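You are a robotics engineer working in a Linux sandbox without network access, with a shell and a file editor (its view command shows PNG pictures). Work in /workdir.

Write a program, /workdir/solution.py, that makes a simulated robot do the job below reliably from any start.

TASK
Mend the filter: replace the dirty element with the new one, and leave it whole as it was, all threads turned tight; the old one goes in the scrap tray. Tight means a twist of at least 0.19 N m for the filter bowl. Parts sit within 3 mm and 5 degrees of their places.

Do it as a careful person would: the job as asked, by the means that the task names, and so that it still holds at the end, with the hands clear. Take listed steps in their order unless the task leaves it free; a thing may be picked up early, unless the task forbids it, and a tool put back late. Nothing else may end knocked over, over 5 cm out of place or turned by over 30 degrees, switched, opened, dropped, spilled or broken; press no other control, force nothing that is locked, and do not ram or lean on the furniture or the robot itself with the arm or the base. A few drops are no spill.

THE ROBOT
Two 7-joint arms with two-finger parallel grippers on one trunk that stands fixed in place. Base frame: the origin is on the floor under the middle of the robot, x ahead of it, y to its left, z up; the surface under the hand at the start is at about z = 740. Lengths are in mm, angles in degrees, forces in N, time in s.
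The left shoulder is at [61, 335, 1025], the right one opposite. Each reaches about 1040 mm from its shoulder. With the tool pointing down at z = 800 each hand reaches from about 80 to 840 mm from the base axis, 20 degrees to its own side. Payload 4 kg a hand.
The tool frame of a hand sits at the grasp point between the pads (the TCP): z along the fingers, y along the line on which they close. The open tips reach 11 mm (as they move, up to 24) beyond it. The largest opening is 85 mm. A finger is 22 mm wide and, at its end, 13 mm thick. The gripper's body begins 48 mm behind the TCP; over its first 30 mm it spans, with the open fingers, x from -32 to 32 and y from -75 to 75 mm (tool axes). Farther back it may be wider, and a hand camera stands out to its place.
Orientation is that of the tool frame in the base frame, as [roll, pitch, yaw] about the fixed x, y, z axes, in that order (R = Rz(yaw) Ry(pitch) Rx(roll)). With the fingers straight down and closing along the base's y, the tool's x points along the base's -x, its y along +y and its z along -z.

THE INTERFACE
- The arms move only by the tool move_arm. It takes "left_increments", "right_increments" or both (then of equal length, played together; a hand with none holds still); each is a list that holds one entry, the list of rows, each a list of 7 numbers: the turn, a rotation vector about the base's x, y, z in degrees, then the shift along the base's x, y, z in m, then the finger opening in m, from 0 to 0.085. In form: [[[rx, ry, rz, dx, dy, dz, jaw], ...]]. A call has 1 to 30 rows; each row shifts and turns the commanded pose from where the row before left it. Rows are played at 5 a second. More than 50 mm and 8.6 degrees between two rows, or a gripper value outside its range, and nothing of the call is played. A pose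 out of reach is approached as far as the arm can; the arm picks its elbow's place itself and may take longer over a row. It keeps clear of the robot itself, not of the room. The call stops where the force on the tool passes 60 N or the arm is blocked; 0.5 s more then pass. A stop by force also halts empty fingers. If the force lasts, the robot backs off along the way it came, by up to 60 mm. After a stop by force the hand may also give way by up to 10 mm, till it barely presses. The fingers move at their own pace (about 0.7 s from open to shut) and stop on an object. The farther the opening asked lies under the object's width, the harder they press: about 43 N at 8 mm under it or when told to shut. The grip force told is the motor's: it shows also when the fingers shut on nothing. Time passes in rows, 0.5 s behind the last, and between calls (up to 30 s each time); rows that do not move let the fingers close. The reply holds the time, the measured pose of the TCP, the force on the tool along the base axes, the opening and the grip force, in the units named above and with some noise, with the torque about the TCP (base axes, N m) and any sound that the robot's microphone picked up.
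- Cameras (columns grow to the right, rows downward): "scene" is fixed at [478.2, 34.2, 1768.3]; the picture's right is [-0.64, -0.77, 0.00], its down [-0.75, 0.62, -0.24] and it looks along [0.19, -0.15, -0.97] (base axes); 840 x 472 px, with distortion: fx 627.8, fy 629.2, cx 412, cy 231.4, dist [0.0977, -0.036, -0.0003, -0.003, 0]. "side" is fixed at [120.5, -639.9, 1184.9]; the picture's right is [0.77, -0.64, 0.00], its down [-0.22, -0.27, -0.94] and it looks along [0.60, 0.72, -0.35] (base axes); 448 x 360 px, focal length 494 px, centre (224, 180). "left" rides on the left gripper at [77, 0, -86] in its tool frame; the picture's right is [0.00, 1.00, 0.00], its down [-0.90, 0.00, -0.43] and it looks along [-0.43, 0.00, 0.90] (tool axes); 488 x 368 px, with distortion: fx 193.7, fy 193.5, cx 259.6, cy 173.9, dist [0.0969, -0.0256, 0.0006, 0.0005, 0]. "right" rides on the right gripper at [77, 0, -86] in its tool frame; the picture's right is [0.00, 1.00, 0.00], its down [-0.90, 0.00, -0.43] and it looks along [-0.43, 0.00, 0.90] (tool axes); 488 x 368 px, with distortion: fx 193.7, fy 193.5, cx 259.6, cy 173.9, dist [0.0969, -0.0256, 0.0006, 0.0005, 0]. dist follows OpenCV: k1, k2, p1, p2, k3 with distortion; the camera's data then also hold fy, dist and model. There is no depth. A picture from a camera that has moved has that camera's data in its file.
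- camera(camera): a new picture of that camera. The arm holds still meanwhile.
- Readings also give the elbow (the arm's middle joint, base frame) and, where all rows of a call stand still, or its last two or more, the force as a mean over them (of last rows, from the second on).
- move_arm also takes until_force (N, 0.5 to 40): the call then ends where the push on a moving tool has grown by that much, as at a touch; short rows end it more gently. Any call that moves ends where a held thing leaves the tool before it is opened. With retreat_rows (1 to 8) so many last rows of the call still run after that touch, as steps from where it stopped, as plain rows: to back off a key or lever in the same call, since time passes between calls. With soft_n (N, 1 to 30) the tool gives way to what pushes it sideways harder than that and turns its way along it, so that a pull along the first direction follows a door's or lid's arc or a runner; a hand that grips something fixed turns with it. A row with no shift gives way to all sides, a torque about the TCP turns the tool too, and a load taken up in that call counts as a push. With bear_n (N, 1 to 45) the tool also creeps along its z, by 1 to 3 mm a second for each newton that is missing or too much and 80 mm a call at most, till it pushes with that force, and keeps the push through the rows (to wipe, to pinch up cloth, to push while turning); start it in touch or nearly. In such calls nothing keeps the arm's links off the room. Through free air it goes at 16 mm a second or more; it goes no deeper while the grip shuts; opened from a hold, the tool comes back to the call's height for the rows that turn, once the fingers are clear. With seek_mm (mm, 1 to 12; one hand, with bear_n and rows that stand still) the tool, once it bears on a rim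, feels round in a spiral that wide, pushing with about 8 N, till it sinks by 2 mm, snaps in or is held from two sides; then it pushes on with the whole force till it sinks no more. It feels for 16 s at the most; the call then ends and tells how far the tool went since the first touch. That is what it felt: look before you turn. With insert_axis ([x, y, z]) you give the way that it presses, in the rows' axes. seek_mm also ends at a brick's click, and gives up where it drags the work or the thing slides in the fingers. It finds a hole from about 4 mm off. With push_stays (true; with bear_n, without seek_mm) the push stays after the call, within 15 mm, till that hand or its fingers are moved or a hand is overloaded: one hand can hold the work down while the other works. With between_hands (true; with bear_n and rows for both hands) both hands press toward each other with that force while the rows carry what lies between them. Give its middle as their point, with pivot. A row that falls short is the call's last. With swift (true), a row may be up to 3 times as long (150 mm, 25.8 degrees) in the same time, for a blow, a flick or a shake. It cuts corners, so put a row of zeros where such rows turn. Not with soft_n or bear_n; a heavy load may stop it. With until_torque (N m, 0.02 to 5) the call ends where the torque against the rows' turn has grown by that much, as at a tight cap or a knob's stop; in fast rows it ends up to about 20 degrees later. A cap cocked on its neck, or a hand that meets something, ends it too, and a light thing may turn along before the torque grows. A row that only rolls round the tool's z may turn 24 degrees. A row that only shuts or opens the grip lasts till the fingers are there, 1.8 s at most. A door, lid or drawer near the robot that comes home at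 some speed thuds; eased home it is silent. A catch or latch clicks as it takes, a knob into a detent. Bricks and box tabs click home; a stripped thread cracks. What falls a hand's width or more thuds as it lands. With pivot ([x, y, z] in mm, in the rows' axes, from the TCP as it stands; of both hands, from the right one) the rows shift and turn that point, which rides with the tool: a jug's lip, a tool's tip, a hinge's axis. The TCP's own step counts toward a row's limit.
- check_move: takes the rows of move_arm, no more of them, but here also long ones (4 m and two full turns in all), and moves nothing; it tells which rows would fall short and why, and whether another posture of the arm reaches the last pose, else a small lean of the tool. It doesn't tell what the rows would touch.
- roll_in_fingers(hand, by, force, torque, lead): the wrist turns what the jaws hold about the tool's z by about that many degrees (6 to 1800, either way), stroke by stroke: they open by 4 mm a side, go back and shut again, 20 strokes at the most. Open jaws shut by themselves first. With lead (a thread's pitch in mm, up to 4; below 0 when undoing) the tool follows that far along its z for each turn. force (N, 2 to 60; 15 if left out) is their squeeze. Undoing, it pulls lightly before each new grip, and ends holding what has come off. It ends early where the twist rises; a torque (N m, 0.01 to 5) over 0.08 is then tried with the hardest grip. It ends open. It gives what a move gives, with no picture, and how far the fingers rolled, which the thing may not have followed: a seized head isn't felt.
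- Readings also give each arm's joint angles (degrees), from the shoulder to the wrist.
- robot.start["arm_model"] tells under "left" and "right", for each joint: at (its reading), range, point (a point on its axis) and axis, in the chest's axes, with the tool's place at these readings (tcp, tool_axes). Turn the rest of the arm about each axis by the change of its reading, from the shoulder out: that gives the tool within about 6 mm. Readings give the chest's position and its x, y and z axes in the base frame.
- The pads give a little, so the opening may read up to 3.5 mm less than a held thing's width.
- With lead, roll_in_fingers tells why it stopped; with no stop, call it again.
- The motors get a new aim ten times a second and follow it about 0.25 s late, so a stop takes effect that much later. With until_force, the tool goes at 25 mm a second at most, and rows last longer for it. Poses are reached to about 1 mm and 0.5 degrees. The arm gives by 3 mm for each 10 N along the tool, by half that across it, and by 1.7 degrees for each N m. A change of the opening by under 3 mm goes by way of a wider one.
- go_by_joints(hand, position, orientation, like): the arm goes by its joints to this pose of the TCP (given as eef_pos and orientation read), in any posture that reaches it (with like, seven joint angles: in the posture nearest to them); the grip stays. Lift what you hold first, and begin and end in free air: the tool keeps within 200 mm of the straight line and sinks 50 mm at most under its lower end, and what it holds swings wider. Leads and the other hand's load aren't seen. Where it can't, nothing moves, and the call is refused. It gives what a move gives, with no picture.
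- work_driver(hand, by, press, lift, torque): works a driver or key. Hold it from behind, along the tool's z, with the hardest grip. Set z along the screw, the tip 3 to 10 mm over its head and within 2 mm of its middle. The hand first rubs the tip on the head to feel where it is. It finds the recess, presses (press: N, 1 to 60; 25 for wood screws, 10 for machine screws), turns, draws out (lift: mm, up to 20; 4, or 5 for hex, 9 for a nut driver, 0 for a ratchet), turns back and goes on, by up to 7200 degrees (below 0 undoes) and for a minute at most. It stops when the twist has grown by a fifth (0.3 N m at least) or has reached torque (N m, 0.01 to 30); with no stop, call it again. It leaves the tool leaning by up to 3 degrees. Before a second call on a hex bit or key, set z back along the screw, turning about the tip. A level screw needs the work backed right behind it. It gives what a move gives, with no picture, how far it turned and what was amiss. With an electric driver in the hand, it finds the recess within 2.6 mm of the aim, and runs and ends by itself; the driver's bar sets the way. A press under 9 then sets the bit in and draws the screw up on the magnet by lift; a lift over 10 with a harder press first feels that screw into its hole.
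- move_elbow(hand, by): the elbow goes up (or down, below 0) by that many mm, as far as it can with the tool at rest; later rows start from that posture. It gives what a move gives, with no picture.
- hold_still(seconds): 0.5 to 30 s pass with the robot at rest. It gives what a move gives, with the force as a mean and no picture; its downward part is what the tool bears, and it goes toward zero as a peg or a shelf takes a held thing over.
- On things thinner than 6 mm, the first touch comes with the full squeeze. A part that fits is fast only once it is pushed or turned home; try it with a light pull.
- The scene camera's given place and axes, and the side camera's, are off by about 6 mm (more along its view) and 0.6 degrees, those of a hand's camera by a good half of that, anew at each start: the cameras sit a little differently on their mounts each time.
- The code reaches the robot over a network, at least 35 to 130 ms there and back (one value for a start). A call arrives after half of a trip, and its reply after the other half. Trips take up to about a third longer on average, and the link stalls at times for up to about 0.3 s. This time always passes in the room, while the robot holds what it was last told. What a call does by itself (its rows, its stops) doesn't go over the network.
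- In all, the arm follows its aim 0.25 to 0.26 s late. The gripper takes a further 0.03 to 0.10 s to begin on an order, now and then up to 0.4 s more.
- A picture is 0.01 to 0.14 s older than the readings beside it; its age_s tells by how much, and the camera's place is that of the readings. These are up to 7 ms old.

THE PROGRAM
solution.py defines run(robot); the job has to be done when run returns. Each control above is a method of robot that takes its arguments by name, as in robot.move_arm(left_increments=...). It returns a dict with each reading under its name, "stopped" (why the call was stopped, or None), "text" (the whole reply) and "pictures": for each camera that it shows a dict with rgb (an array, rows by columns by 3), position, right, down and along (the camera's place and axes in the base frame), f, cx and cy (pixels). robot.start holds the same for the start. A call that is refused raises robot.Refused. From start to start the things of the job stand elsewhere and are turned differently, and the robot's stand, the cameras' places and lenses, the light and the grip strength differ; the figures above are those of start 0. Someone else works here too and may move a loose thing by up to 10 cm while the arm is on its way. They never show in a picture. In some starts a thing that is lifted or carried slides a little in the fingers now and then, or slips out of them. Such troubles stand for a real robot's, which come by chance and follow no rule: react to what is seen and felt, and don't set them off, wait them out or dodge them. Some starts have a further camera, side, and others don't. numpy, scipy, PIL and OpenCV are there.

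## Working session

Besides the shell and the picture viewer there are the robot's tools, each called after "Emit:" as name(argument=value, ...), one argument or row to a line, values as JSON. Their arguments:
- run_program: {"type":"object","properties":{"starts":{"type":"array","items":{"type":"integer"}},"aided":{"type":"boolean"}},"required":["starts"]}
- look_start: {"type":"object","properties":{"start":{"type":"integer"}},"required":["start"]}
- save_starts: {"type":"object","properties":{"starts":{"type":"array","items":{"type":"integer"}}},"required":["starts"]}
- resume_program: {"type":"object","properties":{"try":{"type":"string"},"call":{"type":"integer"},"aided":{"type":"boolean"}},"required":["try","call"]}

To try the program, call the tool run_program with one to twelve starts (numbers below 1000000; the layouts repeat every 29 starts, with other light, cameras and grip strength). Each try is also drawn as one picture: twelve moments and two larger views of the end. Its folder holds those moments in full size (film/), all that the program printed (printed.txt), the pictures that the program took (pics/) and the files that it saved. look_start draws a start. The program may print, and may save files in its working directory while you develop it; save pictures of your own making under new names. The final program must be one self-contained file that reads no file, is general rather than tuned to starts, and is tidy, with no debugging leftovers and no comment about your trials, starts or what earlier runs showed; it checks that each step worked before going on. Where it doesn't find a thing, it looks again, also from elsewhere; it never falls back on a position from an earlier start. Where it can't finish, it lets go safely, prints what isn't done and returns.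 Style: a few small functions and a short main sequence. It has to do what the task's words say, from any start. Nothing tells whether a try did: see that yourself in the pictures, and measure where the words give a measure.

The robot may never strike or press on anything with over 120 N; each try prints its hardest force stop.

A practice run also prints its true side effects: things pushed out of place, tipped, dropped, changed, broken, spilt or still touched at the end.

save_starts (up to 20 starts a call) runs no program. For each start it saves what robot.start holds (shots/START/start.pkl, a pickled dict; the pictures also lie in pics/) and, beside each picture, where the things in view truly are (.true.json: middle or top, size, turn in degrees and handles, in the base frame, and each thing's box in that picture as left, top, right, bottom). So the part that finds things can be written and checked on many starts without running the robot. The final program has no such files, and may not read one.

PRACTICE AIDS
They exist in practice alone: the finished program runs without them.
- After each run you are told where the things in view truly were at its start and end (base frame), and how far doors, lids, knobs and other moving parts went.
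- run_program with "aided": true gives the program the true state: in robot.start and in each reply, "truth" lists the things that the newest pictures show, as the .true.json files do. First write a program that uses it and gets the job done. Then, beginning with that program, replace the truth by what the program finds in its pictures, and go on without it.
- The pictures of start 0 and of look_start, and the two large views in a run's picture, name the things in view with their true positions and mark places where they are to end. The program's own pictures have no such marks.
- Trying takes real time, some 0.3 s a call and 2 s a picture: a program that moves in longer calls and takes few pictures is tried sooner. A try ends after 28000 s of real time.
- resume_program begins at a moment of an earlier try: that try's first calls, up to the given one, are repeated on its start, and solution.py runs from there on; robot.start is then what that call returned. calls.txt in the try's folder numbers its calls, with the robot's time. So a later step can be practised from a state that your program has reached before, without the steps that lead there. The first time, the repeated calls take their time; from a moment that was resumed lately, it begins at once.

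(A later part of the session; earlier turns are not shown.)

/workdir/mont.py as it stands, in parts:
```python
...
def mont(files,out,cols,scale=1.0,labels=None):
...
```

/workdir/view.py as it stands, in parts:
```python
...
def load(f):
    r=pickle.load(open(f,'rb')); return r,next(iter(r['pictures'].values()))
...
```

```bash
cd /workdir && ls && cat lib.py && cat e9.py
```

```text
e1.py
e10.py
e2.py
e3.py
e4.py
e5.py
e6.py
e7.py
e8.py
e9.py
lib.py
mk.sh
mont.py
pics
runs
shots
solution.py
start0
summ.py
summ2.py
v
view.py
import numpy as np, cv2, pickle
from scipy.spatial.transform import Rotation as Rot
LOG=open('log.txt','w',buffering=1)
def log(*a): print(*a,file=LOG)
class Trouble(Exception): pass
class Dropped(Trouble): pass
def down(yaw=0.0, lean=0.0):
    return Rot.from_euler('z', yaw, degrees=True)*Rot.from_euler('y', -lean, degrees=True)*Rot.from_euler('xyz',[180,0,180],degrees=True)
class Arm:
    def __init__(s, robot, side):
        s.robot=robot; s.side=side; s.r=robot.start; s.jaw=85; s.sign=1 if side=='left' else -1
        s.shoulder=np.array([61,335*s.sign,1025.]); s.sync()
    def sync(s): s.aim=s.pos; s.aim_rot=s.rot
    def g(s,k): return np.array(s.r[s.side+'_'+k],float)
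    @property
    def pos(s): return s.g('eef_pos')
    @property
    def rot(s): return Rot.from_euler('xyz', s.g('orientation'), degrees=True)
    @property
    def force(s): return s.g('mean force') if s.side+'_mean force' in s.r else s.g('contact_force')
    def bearing(s,p): return np.degrees(np.arctan2(p[1]-s.shoulder[1],p[0]-s.shoulder[0]))
    def yaw_for(s,p,twist): return s.bearing(p)+s.sign*twist
    @property
    def yaw(s):
        y=s.aim_rot.apply([0,1,0]); a=np.degrees(np.arctan2(-y[0],y[1]))
        guess=s.yaw_for(s.pos,180-s.g('joint angles')[6])
        return a+360*round((guess-a)/360)
    @property
    def lean(s):
        m=(Rot.from_euler('z',-s.yaw,degrees=True)*s.aim_rot).apply([0,0,1]); return np.degrees(np.arctan2(m[0],-m[2]))
    def show(s,tag=''):
        r=s.r; h=s.side
        log(f"{h[0]} {tag:5.5s} t={r['clock']} p={r[h+'_eef_pos']} e={np.round(s.pos-s.aim,1).tolist()} er={np.degrees((s.rot*s.aim_rot.inv()).magnitude()):.1f} y={s.yaw:.0f} F={np.round(s.force,1).tolist()} M={r[h+'_moment']} w={r[h+'_grip_width']} g={r[h+'_grasp_force']} j7={r[h+'_joint angles'][6]:.0f} el={r[h+'_elbow'][1]:.0f} {(r['stopped'] or '')[:70]}".replace(', ',','))
        x=[l for l in s.r['text'].split('\n') if not l.startswith(('left_','right_','chest','clock','left joints','right joints','stopped','stops so'))]
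        if x: log('     ',x)
    def rows(s, rows, tag='', **kw):
        rows=[[float(x) for x in r] for r in rows]
        for i in range(0,len(rows),30):
            s.r=s.robot.move_arm(**{s.side+'_increments':[rows[i:i+30]]}, **kw)
            for r in rows[i:i+30]:
                s.aim=s.aim+np.array(r[3:6])*1000; s.aim_rot=Rot.from_rotvec(r[:3],degrees=True)*s.aim_rot
            s.show(tag)
            if s.r['stopped'] or 'bear_n' in kw or 'soft_n' in kw: s.sync()
            if 'left the tool' in (s.r['stopped'] or ''): raise Dropped()
            if s.r['stopped']: break
        return s.r['stopped']
    def by(s, d=(0,0,0), turn=0, jaw=None, step=40., rstep=22.5, n=None, tail=2, tag='by', **kw):
        if jaw is not None: s.jaw=jaw
        d=np.array(d,float); rv=-s.aim_rot.apply([0,0,turn])
        n=n or max(1,int(np.ceil(max(np.linalg.norm(d)/step, abs(turn)/rstep))))
        return s.rows([[*(rv/n),*(d/n/1000),s.jaw/1000]]*n+[[0]*6+[s.jaw/1000]]*tail,tag,**kw)
    def to(s,p,yaw=None,lean=None,jaw=None,step=40.,tag='to',tol=2.5):
        if jaw is not None: s.jaw=jaw
        yaw=s.yaw if yaw is None else yaw; lean=s.lean if lean is None else lean
        p=np.array(p,float)
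        for k in range(4):
            y0,l0=s.yaw,s.lean
            d=p-s.aim
            n=int(max(1,np.ceil(np.linalg.norm(d)/step),np.ceil(np.hypot(yaw-y0,lean-l0)/7.5)))
            Rs=[s.aim_rot]+[down(y0+(yaw-y0)*k/n,l0+(lean-l0)*k/n) for k in range(1,n+1)]
            rows=[[*(b*a.inv()).as_rotvec(degrees=True),*(d/n/1000),s.jaw/1000] for a,b in zip(Rs,Rs[1:])]
            if s.rows(rows+[[0]*6+[s.jaw/1000]]*2,tag): raise Trouble(s.r['stopped'])
            e=s.pos-p; er=np.degrees((s.rot*s.aim_rot.inv()).magnitude())
            if np.linalg.norm(e[:2])<tol and abs(e[2])<2.5 and er<1.2: return
            s.aim=s.aim+e*(1 if np.linalg.norm(e)>2.5 else .5)
            if er>1.2: s.aim_rot=s.rot
def truth(r):
    return {t['name']:t for t in r['truth'] if 'centre' in t}
N=[0]
def snap(robot,cam,tag):
    r=robot.camera(camera=cam); N[0]+=1
    pickle.dump(r,open(f'snap_{N[0]:02d}_{cam}_{tag}.pkl','wb'))
    return r
def P(*a): return np.array(a,float)
def reach(H,p,yaw,lean):
    return 735-np.linalg.norm(np.array(p)-down(yaw,lean).apply([0,0,310])-H.shoulder)
def lean_for(H,pts,twist=35):
    for lean in (0,15,25,35,45):
        if all(reach(H,p,H.yaw_for(p,twist),lean)>12 for p in pts): return lean
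def park(H):
    if H.pos[2]<950: H.to([*(H.pos[:2]-[60,0]),960])
    p=[270,H.sign*300,1080]; H.to(p,H.yaw_for(p,80),0)
def held(robot,H,name,tag):
    r=snap(robot,H.side,tag); T=truth(r)
    t=T.get(name)
    print(f"{tag}",*(np.round(t['centre']-H.pos).astype(int).tolist()+['t%d'%t['tilt']]) if t else '?',end='; ')
    return H.g('grip_width')>20 and 'left the tool' not in (H.r['stopped'] or '')
def see(robot,H,name,guess,top,yaw,lean,tag):
    for i in range(3):
        H.to(P(guess[0],guess[1],top)-down(yaw,lean).apply([0,0,45]),yaw,lean,jaw=85)
        T=truth(snap(robot,H.side,tag))
        if name not in T: T=truth(snap(robot,'scene',tag))
        p=P(*T[name]['centre'])
        if np.linalg.norm(p[:2]-guess[:2])<10: return p
        print('  MOVED',name,guess,'->',p,T[name]['tilt']); guess=p
def run(robot):
    R=Arm(robot,'right'); L=Arm(robot,'left')
    try: job(robot,L,R)
    except Trouble as e:
        H=max((L,R),key=lambda h:h.r['clock'])
        print('TROUBLE',repr(e),H.side,H.pos,H.r['text'].split('chest axes')[1][70:])
        for k in range(2):
            T=truth(snap(robot,H.side,'lost')); print({k:(v['centre'],v['tilt']) for k,v in T.items() if k[0] in 'ndf'}); robot.hold_still(seconds=2)
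        snap(robot,'scene','lost')
        H.to([*H.pos[:2]-[40,0],900],lean=10,jaw=85); snap(robot,H.side,'lost')
        park(H); T=truth(snap(robot,'scene','lost')); print({k:(v['centre'],v['tilt']) for k,v in T.items() if k[0] in 'ndf'})
def feel(H,c,yaw):
    H.to([c[0],c[1],830],yaw,0,jaw=70,step=15); H.by(jaw=0,tail=1)
    y=H.rot.apply([0,1,0])[:2]; c=c[:2]+y*np.dot(H.pos[:2]-c[:2],y); H.by(jaw=68,tail=1); return c
def job(robot,L,R):
    T=truth(robot.start)
    c=P(*T['filter bowl']['centre']); t=P(*T['scrap tray']['centre'])
    park(L); park(R)
    T=truth(snap(robot,'scene','parked')); n=P(*T['new element']['centre'])
    H,O=(L,R) if c[1]>0 else (R,L)
    C=lambda z:P(c[0],c[1],z)
    y0=H.yaw_for(c,50)
    H.to(C(960)-down(y0,15).apply([0,0,0]),y0,25); snap(robot,H.side,'high')
    see(robot,H,'filter bowl',c,867,y0,lean_for(H,[C(912)]),'knob')
    H.to(C(895),y0,0)
    lo,hi=sorted([H.yaw_for(c,50),H.yaw_for(c,275)])
    f=feel(H,c+P(2,-3,0),lo+(90 if H.sign>0 else 90)); f=feel(H,f,lo); print('felt',np.round(f-c[:2],2))
    for i in range(8):
        H.to(C(830),lo,0,tol=1); H.by(jaw=0,tail=1)
        H.by([0,0,2*225/360],225,tail=1)
        z=H.pos[2]
        st=H.by([0,0,9],step=3,until_force=6,tail=0)
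        if H.pos[2]-z>5: break
        H.by(jaw=66,tail=1); H.by(turn=-225,tail=0)
    print('strokes',i+1, 'grip',H.g('grasp_force'))
    H.to(C(903),step=12)
    if not held(robot,H,'filter bowl','bowl_up'): return
    cands=[c[:2]+P(-100,120*H.sign),c[:2]+P(-130,0),c[:2]+P(-100,-120*H.sign)]
    b=next(q for q in cands if np.linalg.norm(q-n[:2])>110)
    yb=H.yaw_for(b,50)
    H.to([*b,H.pos[2]],yb,0)
    if not held(robot,H,'filter bowl','bowl_carried'): return
    H.by([0,0,800-H.pos[2]],step=15); H.by([0,0,-30],step=3,until_force=4,tail=0)
    if not held(robot,H,'filter bowl','bowl_down'): return
    H.by(jaw=85); H.by([0,0,95],step=25)
    # dirty
    D=H
    if lean_for(H,[C(880),P(t[0],t[1],860)]) in (None,35,45): D=O; park(H)
    ln=lean_for(D,[C(880),P(t[0],t[1],860)]); yd=D.yaw_for(c,35)
    D.to([*D.pos[:2],max(D.pos[2],900)])
    see(robot,D,'dirty element',c,842,yd,ln,'dirty')
    D.to(C(828),yd,ln,jaw=55,step=15); D.by(jaw=0)
    D.by([0,0,45],step=10)
    if not held(robot,D,'dirty element','dirty_up'): return
    D.to([t[0],t[1],873],D.yaw_for(t,35),ln)
    if not held(robot,D,'dirty element','dirty_carried'): return
    t2=P(*truth(snap(robot,'scene','tray'))['scrap tray']['centre'])
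    if np.linalg.norm(t2-t)>3: print('  MOVED tray',t,t2); t=t2; D.to([t[0],t[1],873])
    D.by([0,0,-65],step=20); D.by([0,0,-30],step=3,until_force=4,tail=0); D.by(jaw=55); D.by([0,0,90],step=25)
    snap(robot,D.side,'in_tray')
    # new
    n=P(*truth(snap(robot,'scene','before_new')).get('new element',{'centre':n})['centre'])
    E=H
    if lean_for(H,[C(875),P(n[0],n[1],870)]) in (None,35,45): E=O
    if D is not E: park(D)
    ln=lean_for(E,[C(875),P(n[0],n[1],870)])
    rad=np.degrees(np.arctan2(n[1]-c[1],n[0]-c[0]))
    tw=35
    if np.linalg.norm(n[:2]-c[:2])<125 and ln==0:
        tw=min(range(35,215,5),key=lambda w:abs((E.yaw_for(n,w)-rad+90)%180-90))
    yn=E.yaw_for(n,tw)
    E.to([n[0],n[1],880],yn,ln)
    n=see(robot,E,'new element',n,802,yn,ln,'new')
    E.to([n[0],n[1],788],yn,ln,jaw=55,step=15); E.by(jaw=0)
    held(robot,E,'new element','new_grip')
    E.by([0,0,82],step=15)
    if not held(robot,E,'new element','new_up'): return
    E.to(C(870),E.yaw_for(c,35),ln,tol=1)
    if not held(robot,E,'new element','new_carried'): return
    E.by([0,0,-50],step=4,until_force=4,tail=0)
    if E.pos[2]>845: E.by(n=4,tail=0,bear_n=8,seek_mm=7,insert_axis=[0,0,-1])
    if not held(robot,E,'new element','new_in'): return
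    E.by(jaw=55); E.by([0,0,60]); snap(robot,E.side,'seated')
    if E is not H: park(E); H.to([*H.pos[:2],950])
    H.to([*b,900],yb,0)
    b=see(robot,H,'filter bowl',P(*b,783),827,yb,0,'bowl_table')[:2]
    H.to([*b,788],yb,0,jaw=75,step=15); H.by(jaw=0)
    H.by([0,0,115],step=15)
    if not held(robot,H,'filter bowl','bowl_up2'): return
    H.to(C(903),y0,0,tol=1)
    if not held(robot,H,'filter bowl','bowl_carried2'): return
    H.by([0,0,-80],step=4,until_force=4,tail=0)
    if not held(robot,H,'filter bowl','bowl_on'): return
    H.by(jaw=68,tail=1); H.by(turn=hi-90-H.yaw); f=feel(H,c,hi-90)
    H.by(turn=90)
    tot=0
    for i in range(8):
        H.to(C(832),hi,0,tol=1); H.by(jaw=0,tail=1)
        if i==0: H.by([0,0,-8],step=2,until_force=4,tail=0); H.by([0,0,-1.5],tail=0)
        st=H.by([0,0,-2*225/360],-225,rstep=15,tail=0,until_torque=0.2); tot+=hi-H.yaw
        if st: break
        H.by(jaw=66,tail=1); H.by(turn=225,tail=0)
    print('strokes',i+1,'turned %.0f'%tot,end=' ')
    for i in range(12):
        H.by(turn=-3,n=2); print('%.2f'%(H.g('moment')[2]),end=' ')
        if H.g('moment')[2]>0.5: break
    H.by(jaw=75); H.by([0,0,62]); park(H); snap(robot,'scene','end')
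```

```bash
cd /workdir && cat view.py mont.py mk.sh; ls runs; ls runs/012_start5; nproc; free -g
```

```text
import sys,glob,pickle,os
from mont import *
def load(f):
    r=pickle.load(open(f,'rb')); return r,next(iter(r['pictures'].values()))
if __name__=='__main__':
    fs=sorted(glob.glob(sys.argv[1]+'/snap_*.pkl'))
    if len(sys.argv)>2: fs=[f for f in fs if int(os.path.basename(f)[5:7]) in eval(sys.argv[2])]
    ims=[Image.fromarray(load(f)[1]['rgb']) for f in fs]
    ims=[i.crop((130,70,390,350)) if i.width==488 else i.crop((100,80,360,360)) for i in ims]
    mont(ims,'v/a.png',4,1.8,[os.path.basename(f)[5:-4] for f in fs])
import sys
from PIL import Image, ImageDraw
def mont(files,out,cols,scale=1.0,labels=None):
    ims=[Image.open(f).convert('RGB') if isinstance(f,str) else f for f in files]
    ims=[i.resize((int(i.width*scale),int(i.height*scale)),Image.LANCZOS) for i in ims]
    w=max(i.width for i in ims);h=max(i.height for i in ims)
    M=Image.new('RGB',(w*cols,h*((len(ims)+cols-1)//cols)))
    for k,i in enumerate(ims):
        M.paste(i,((k%cols)*w,(k//cols)*h))
        if labels: ImageDraw.Draw(M).text(((k%cols)*w+3,(k//cols)*h+3),str(labels[k]),fill=(255,0,0))
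    M.save(out)
#!/bin/bash
cat lib.py $1 > solution.py
003_start4
004_start4
005_start4
006_start4
007_start4
008_start4
009_start4
010_start0
010_start14
010_start16
010_start3
011_start10
011_start11
011_start14
011_start16
011_start21
011_start3
012_start1
012_start11
012_start12
012_start13
012_start15
012_start17
012_start2
012_start5
012_start6
012_start7
012_start8
012_start9
013_start11
013_start18
013_start20
013_start22
013_start23
013_start27
013_start28
013_start33
013_start38
013_start5
calls.txt
film
film.png
log.txt
pics
printed.txt
snap_01_scene_parked.pkl
snap_02_right_high.pkl
snap_03_right_knob.pkl
snap_04_right_bowl_up.pkl
snap_05_right_bowl_carried.pkl
snap_06_right_bowl_down.pkl
snap_07_right_dirty.pkl
snap_08_right_dirty_up.pkl
snap_09_right_dirty_carried.pkl
snap_10_scene_tray.pkl
snap_11_right_in_tray.pkl
snap_12_scene_before_new.pkl
snap_13_right_new.pkl
snap_14_right_new_grip.pkl
snap_15_right_new_up.pkl
snap_16_right_new_carried.pkl
snap_17_right_new_in.pkl
snap_18_right_seated.pkl
snap_19_right_bowl_table.pkl
snap_20_right_bowl_table.pkl
snap_21_right_bowl_up2.pkl
snap_22_right_bowl_carried2.pkl
snap_23_right_bowl_on.pkl
snap_24_right_lost.pkl
snap_25_right_lost.pkl
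snap_26_scene_lost.pkl
snap_27_right_lost.pkl
snap_28_scene_lost.pkl
solution.py
2
               total        used        free      shared  buff/cache   available
Mem:               3           0           3           0           0           3
Swap:              0           0           0
```

```bash
cd /workdir && cat > ov.py <<'E'
import sys,glob,pickle,os
from mont import *
from view import load
fs=sorted(glob.glob(sys.argv[1]+'/snap_*.pkl'))
if len(sys.argv)>2: fs=[f for f in fs if int(os.path.basename(f)[5:7]) in eval(sys.argv[2])]
ims=[Image.fromarray(load(f)[1]['rgb']) for f in fs]
mont(ims,'v/a.png',int(sys.argv[3]) if len(sys.argv)>3 else 3,float(sys.argv[4]) if len(sys.argv)>4 else 1.0,[os.path.basename(f)[5:-4] for f in fs])
E
python ov.py runs/012_start1 "[2,3,4,6,7,8,11,13,14,15,16,18]" 4 1; cat shots/0/pics/*.true.json | head -150; ls shots/0 shots/0/pics
```

```text
{"time_s": 0.0, "things": [{"name": "new element", "centre": [577.0, -261.0, 771.0], "size": [31.0, 31.0, 62.0], "yaw": -91.0, "tilt": 0, "foot_top_z": [740.0, 802.0], "box": [73, 166, 109, 191]}, {"name": "filter bowl", "centre": [685.0, -40.0, 824.0], "size": [54.0, 54.0, 87.0], "yaw": -90.0, "tilt": 0, "foot_top_z": [780.0, 867.0], "box": [187, 207, 204, 244]}, {"name": "dirty element", "centre": [685.0, -40.0, 811.0], "size": [31.0, 31.0, 62.0], "yaw": -90.0, "tilt": 0, "foot_top_z": [780.0, 842.0], "box": [190, 213, 199, 233]}, {"name": "scrap tray", "top": [695.0, 200.0, 744.0], "size": [132.0, 112.0], "yaw": -90.0}, {"name": "scrap tray", "centre": [695.0, 200.0, 757.0], "size": [150.0, 130.0, 35.0], "yaw": -90.0, "tilt": 0, "foot_top_z": [740.0, 775.0], "box": [256, 190, 314, 236]}]}{"time_s": 0.0, "things": [{"name": "new element", "centre": [577.0, -261.0, 771.0], "size": [31.0, 31.0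, 62.0], "yaw": -91.0, "tilt": 0, "foot_top_z": [740.0, 802.0], "box": [256, 171, 274, 200]}, {"name": "filter bowl", "centre": [685.0, -40.0, 824.0], "size": [54.0, 54.0, 87.0], "yaw": -90.0, "tilt": 0, "foot_top_z": [780.0, 867.0], "box": [369, 223, 407, 260]}, {"name": "dirty element", "centre": [685.0, -40.0, 811.0], "size": [31.0, 31.0, 62.0], "yaw": -90.0, "tilt": 0, "foot_top_z": [780.0, 842.0], "box": [376, 231, 399, 255]}, {"name": "scrap tray", "top": [695.0, 200.0, 744.0], "size": [132.0, 112.0], "yaw": -90.0}, {"name": "scrap tray", "centre": [695.0, 200.0, 757.0], "size": [150.0, 130.0, 35.0], "yaw": -90.0, "tilt": 0, "foot_top_z": [740.0, 775.0], "box": [430, 201, 521, 262]}]}{"time_s": 0.0, "things": [{"name": "new element", "centre": [577.0, -261.0, 771.0], "size": [31.0, 31.0, 62.0], "yaw": -91.0, "tilt": 0, "foot_top_z": [740.0, 802.0], "box": [498, 208, 523, 235]}, {"name": "filter bowl", "centre": [685.0, -40.0, 824.0], "size": [54.0, 54.0, 87.0], "yaw": -90.0, "tilt": 0, "foot_top_z": [780.0, 867.0], "box": [344, 229, 381, 271]}, {"name": "dirty element", "centre": [685.0, -40.0, 811.0], "size": [31.0, 31.0, 62.0], "yaw": -90.0, "tilt": 0, "foot_top_z": [780.0, 842.0], "box": [355, 248, 374, 264]}, {"name": "scrap tray", "top": [695.0, 200.0, 744.0], "size": [132.0, 112.0], "yaw": -90.0}, {"name": "scrap tray", "centre": [695.0, 200.0, 757.0], "size": [150.0, 130.0, 35.0], "yaw": -90.0, "tilt": 0, "foot_top_z": [740.0, 775.0], "box": [174, 286, 304, 411]}]}{"time_s": 0.0, "things": [{"name": "new element", "centre": [577.0, -261.0, 771.0], "size": [31.0, 31.0, 62.0], "yaw": -91.0, "tilt": 0, "foot_top_z": [740.0, 802.0], "box": [287, 288, 312, 339]}, {"name": "filter bowl", "centre": [685.0, -40.0, 824.0], "size": [54.0, 54.0, 87.0], "yaw": -90.0, "tilt":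 0, "foot_top_z": [780.0, 867.0], "box": [235, 183, 264, 237]}, {"name": "dirty element", "centre": [685.0, -40.0, 811.0], "size": [31.0, 31.0, 62.0], "yaw": -90.0, "tilt": 0, "foot_top_z": [780.0, 842.0], "box": [241, 199, 259, 227]}, {"name": "scrap tray", "top": [695.0, 200.0, 744.0], "size": [132.0, 112.0], "yaw": -90.0}, {"name": "scrap tray", "centre": [695.0, 200.0, 757.0], "size": [150.0, 130.0, 35.0], "yaw": -90.0, "tilt": 0, "foot_top_z": [740.0, 775.0], "box": [137, 179, 221, 226]}]}shots/0:
pics
start.pkl

shots/0/pics:
000_left.json
000_left.png
000_left.true.json
000_right.json
000_right.png
000_right.true.json
000_scene.json
000_scene.png
000_scene.true.json
000_side.json
000_side.png
000_side.true.json
```

View /workdir/v/a.png

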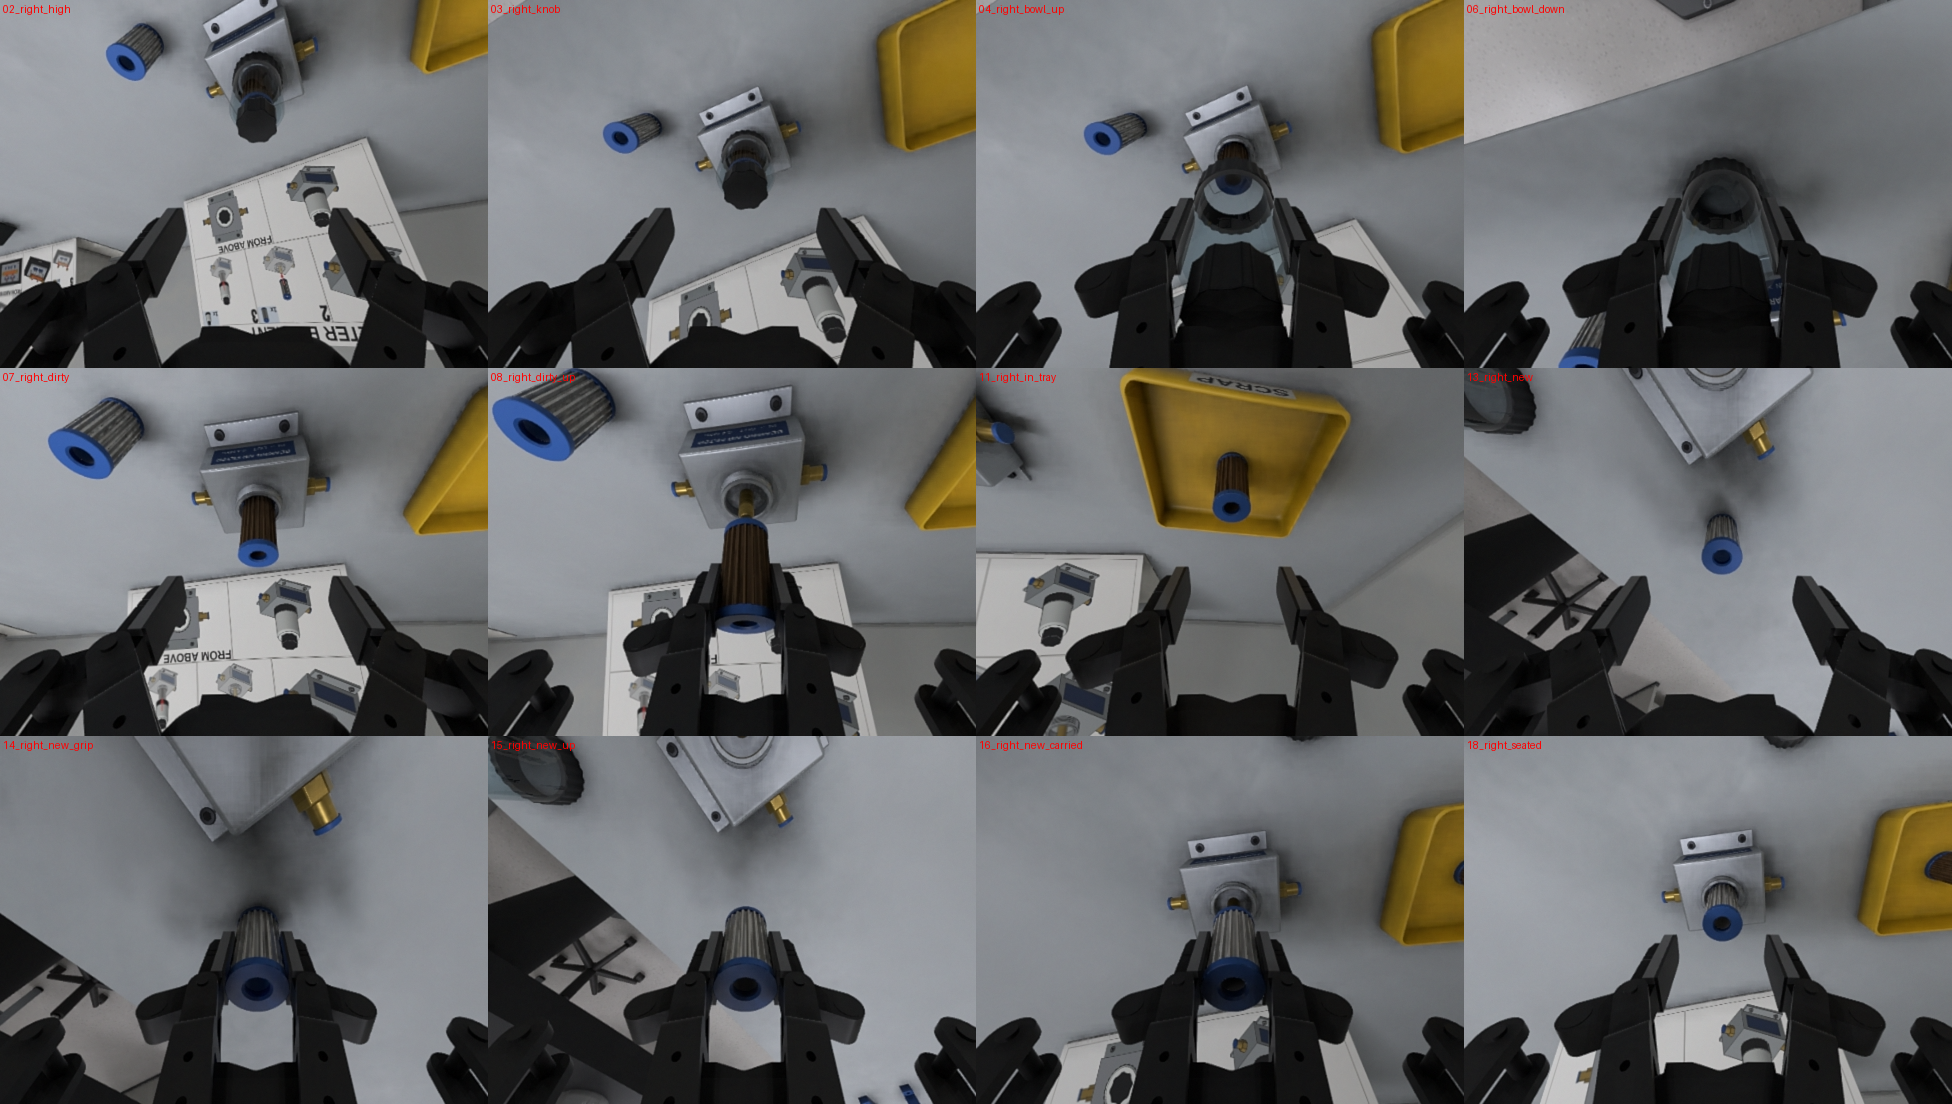

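```bash
cd /workdir && python - <<'E'
import glob
from mont import *
from view import load
fs=sorted(glob.glob('runs/01[12]*/snap_01_scene_parked.pkl'))
print(len(fs))
ims=[Image.fromarray(load(f)[1]['rgb']) for f in fs]
print([i.size for i in ims])
mont(ims[:9],'v/a.png',3,0.8,[f.split('/')[1] for f in fs[:9]])
mont(ims[9:],'v/b.png',3,0.8,[f.split('/')[1] for f in fs[9:]])
E
```

```text
18
[(840, 472), (840, 472), (840, 472), (840, 472), (840, 472), (840, 472), (840, 472), (840, 472), (840, 472), (840, 472), (840, 472), (840, 472), (840, 472), (840, 472), (840, 472), (840, 472), (840, 472), (840, 472)]
```

View /workdir/v/a.png

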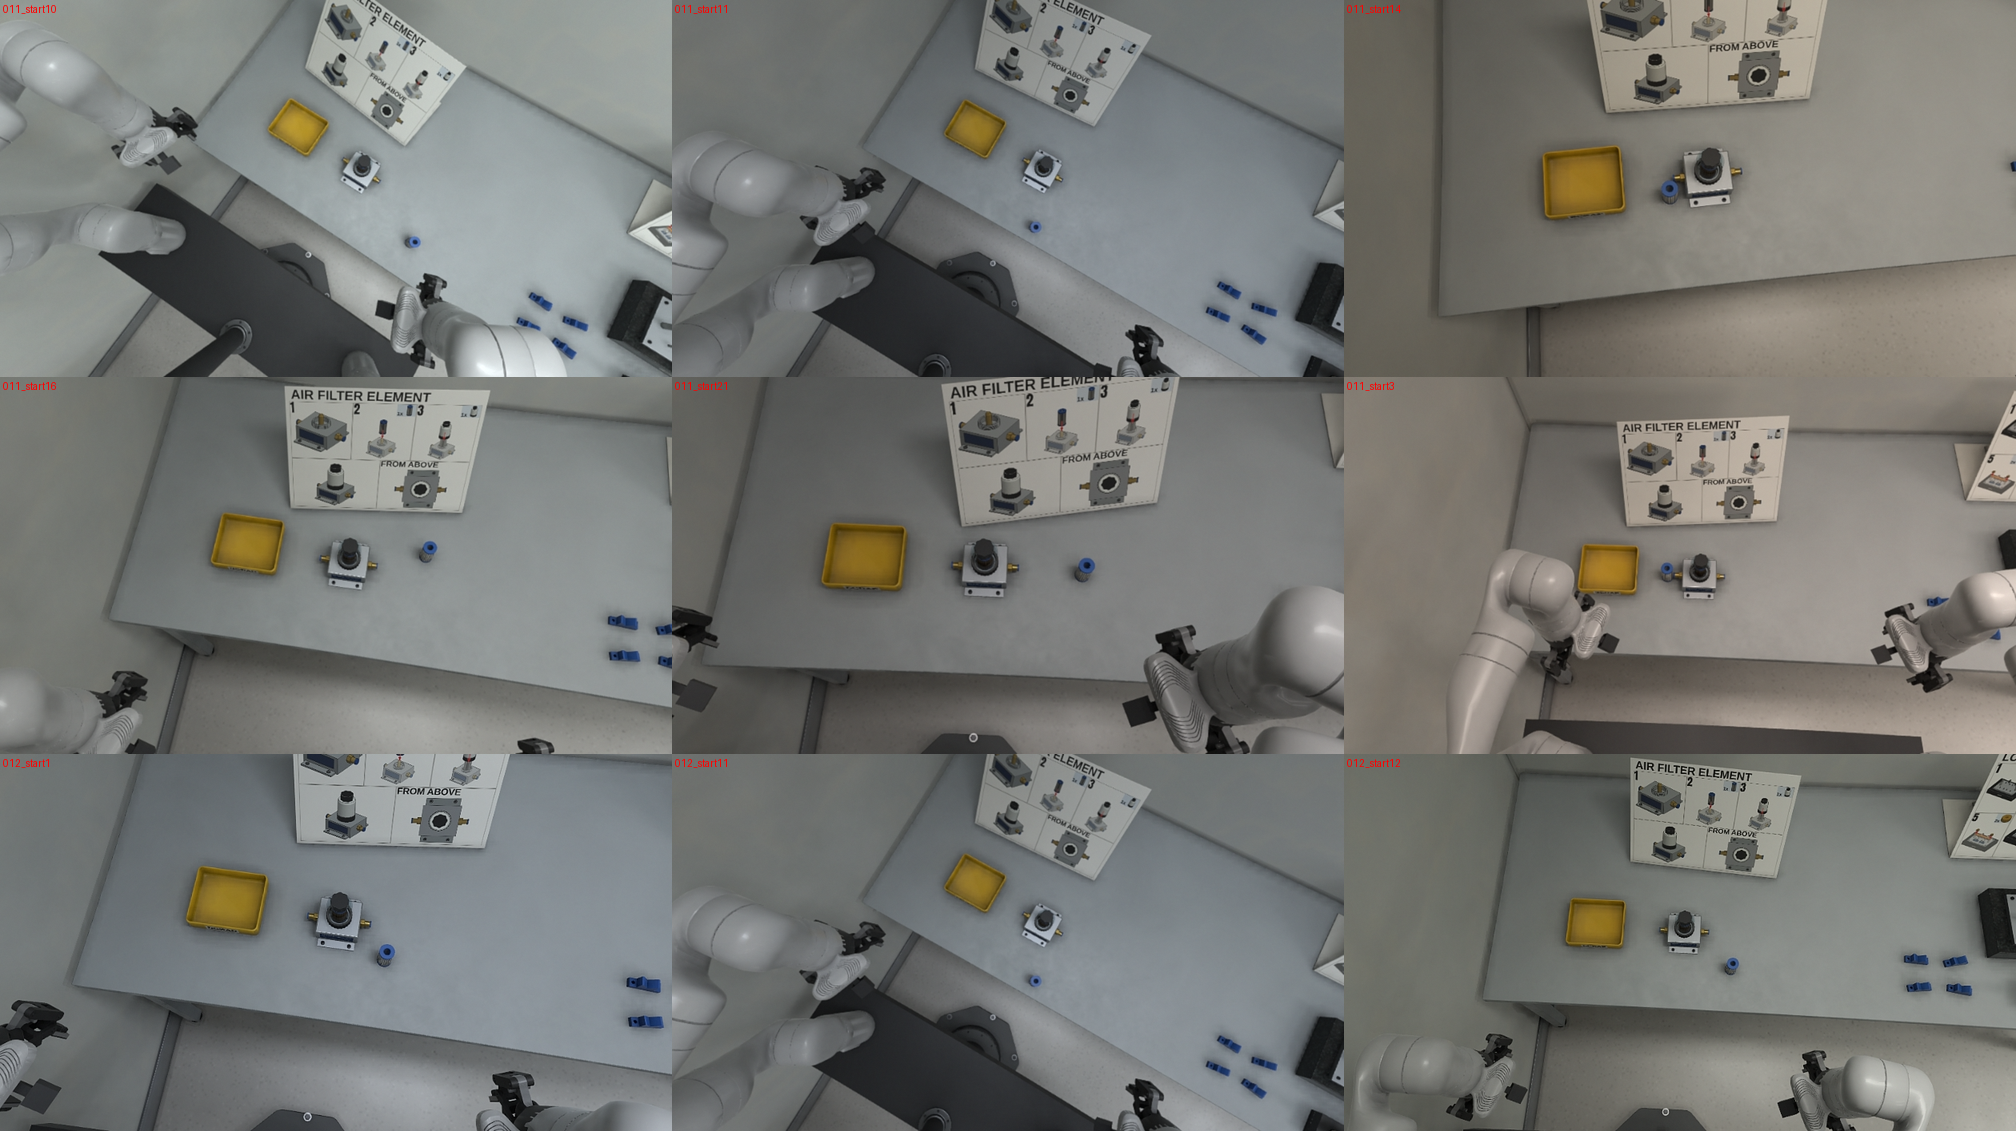

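View /workdir/v/b.png

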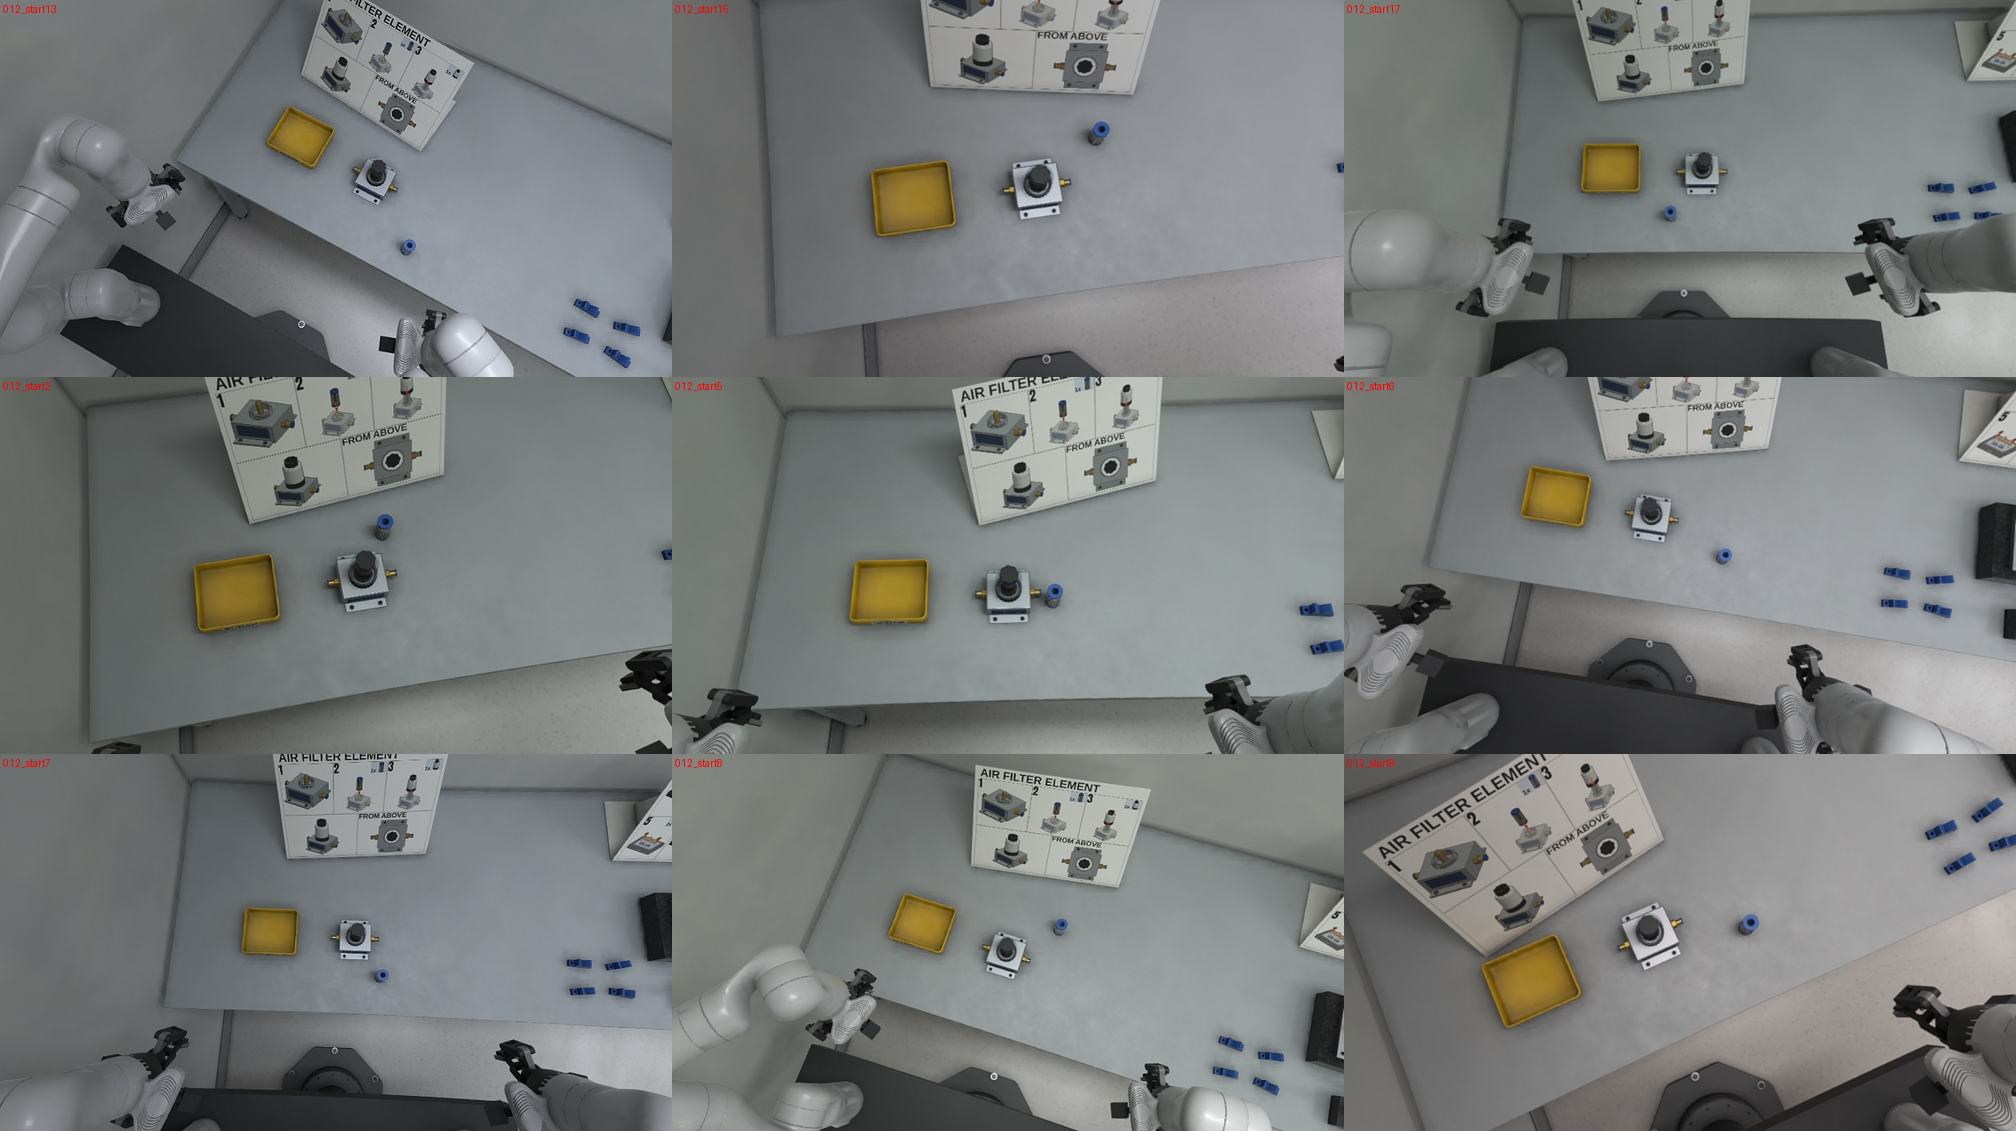

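```bash
cd /workdir && ls runs/013_start{5,11,23,38}/*.pkl | grep -i lying; python - <<'E'
import glob
from mont import *
from view import load
import numpy as np
def crop(f,name,half,out=380):
    r,p=load(f); t=[t for t in r['truth'] if t['name']==name and 'box' in t]
    if not t: return Image.new('RGB',(out,out))
    b=t[0]['box']; cx,cy=(b[0]+b[2])//2,(b[1]+b[3])//2
    return Image.fromarray(p['rgb']).crop((cx-half,cy-half,cx+half,cy+half)).resize((out,out),Image.BICUBIC)
ims=[];lab=[]
for f in sorted(glob.glob('runs/013_start*/snap_*lying.pkl')):
    ims.append(crop(f,'new element',45 if 'scene' in f else 70)); lab.append(f[9:-4])
for f in sorted(glob.glob('runs/012_start5/snap_2[3-8]*.pkl'))+['runs/012_start5/snap_20_right_bowl_table.pkl']:
    ims.append(crop(f,'filter bowl',45 if 'scene' in f else 100)); lab.append(f[9:-4])
mont(ims,'v/a.png',5,1,lab)
E
```

```text
runs/013_start11/snap_01_right_lying.pkl
runs/013_start11/snap_02_scene_lying.pkl
runs/013_start23/snap_01_right_lying.pkl
runs/013_start23/snap_02_scene_lying.pkl
runs/013_start38/snap_01_right_lying.pkl
runs/013_start38/snap_02_scene_lying.pkl
runs/013_start5/snap_01_right_lying.pkl
runs/013_start5/snap_02_scene_lying.pkl
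```

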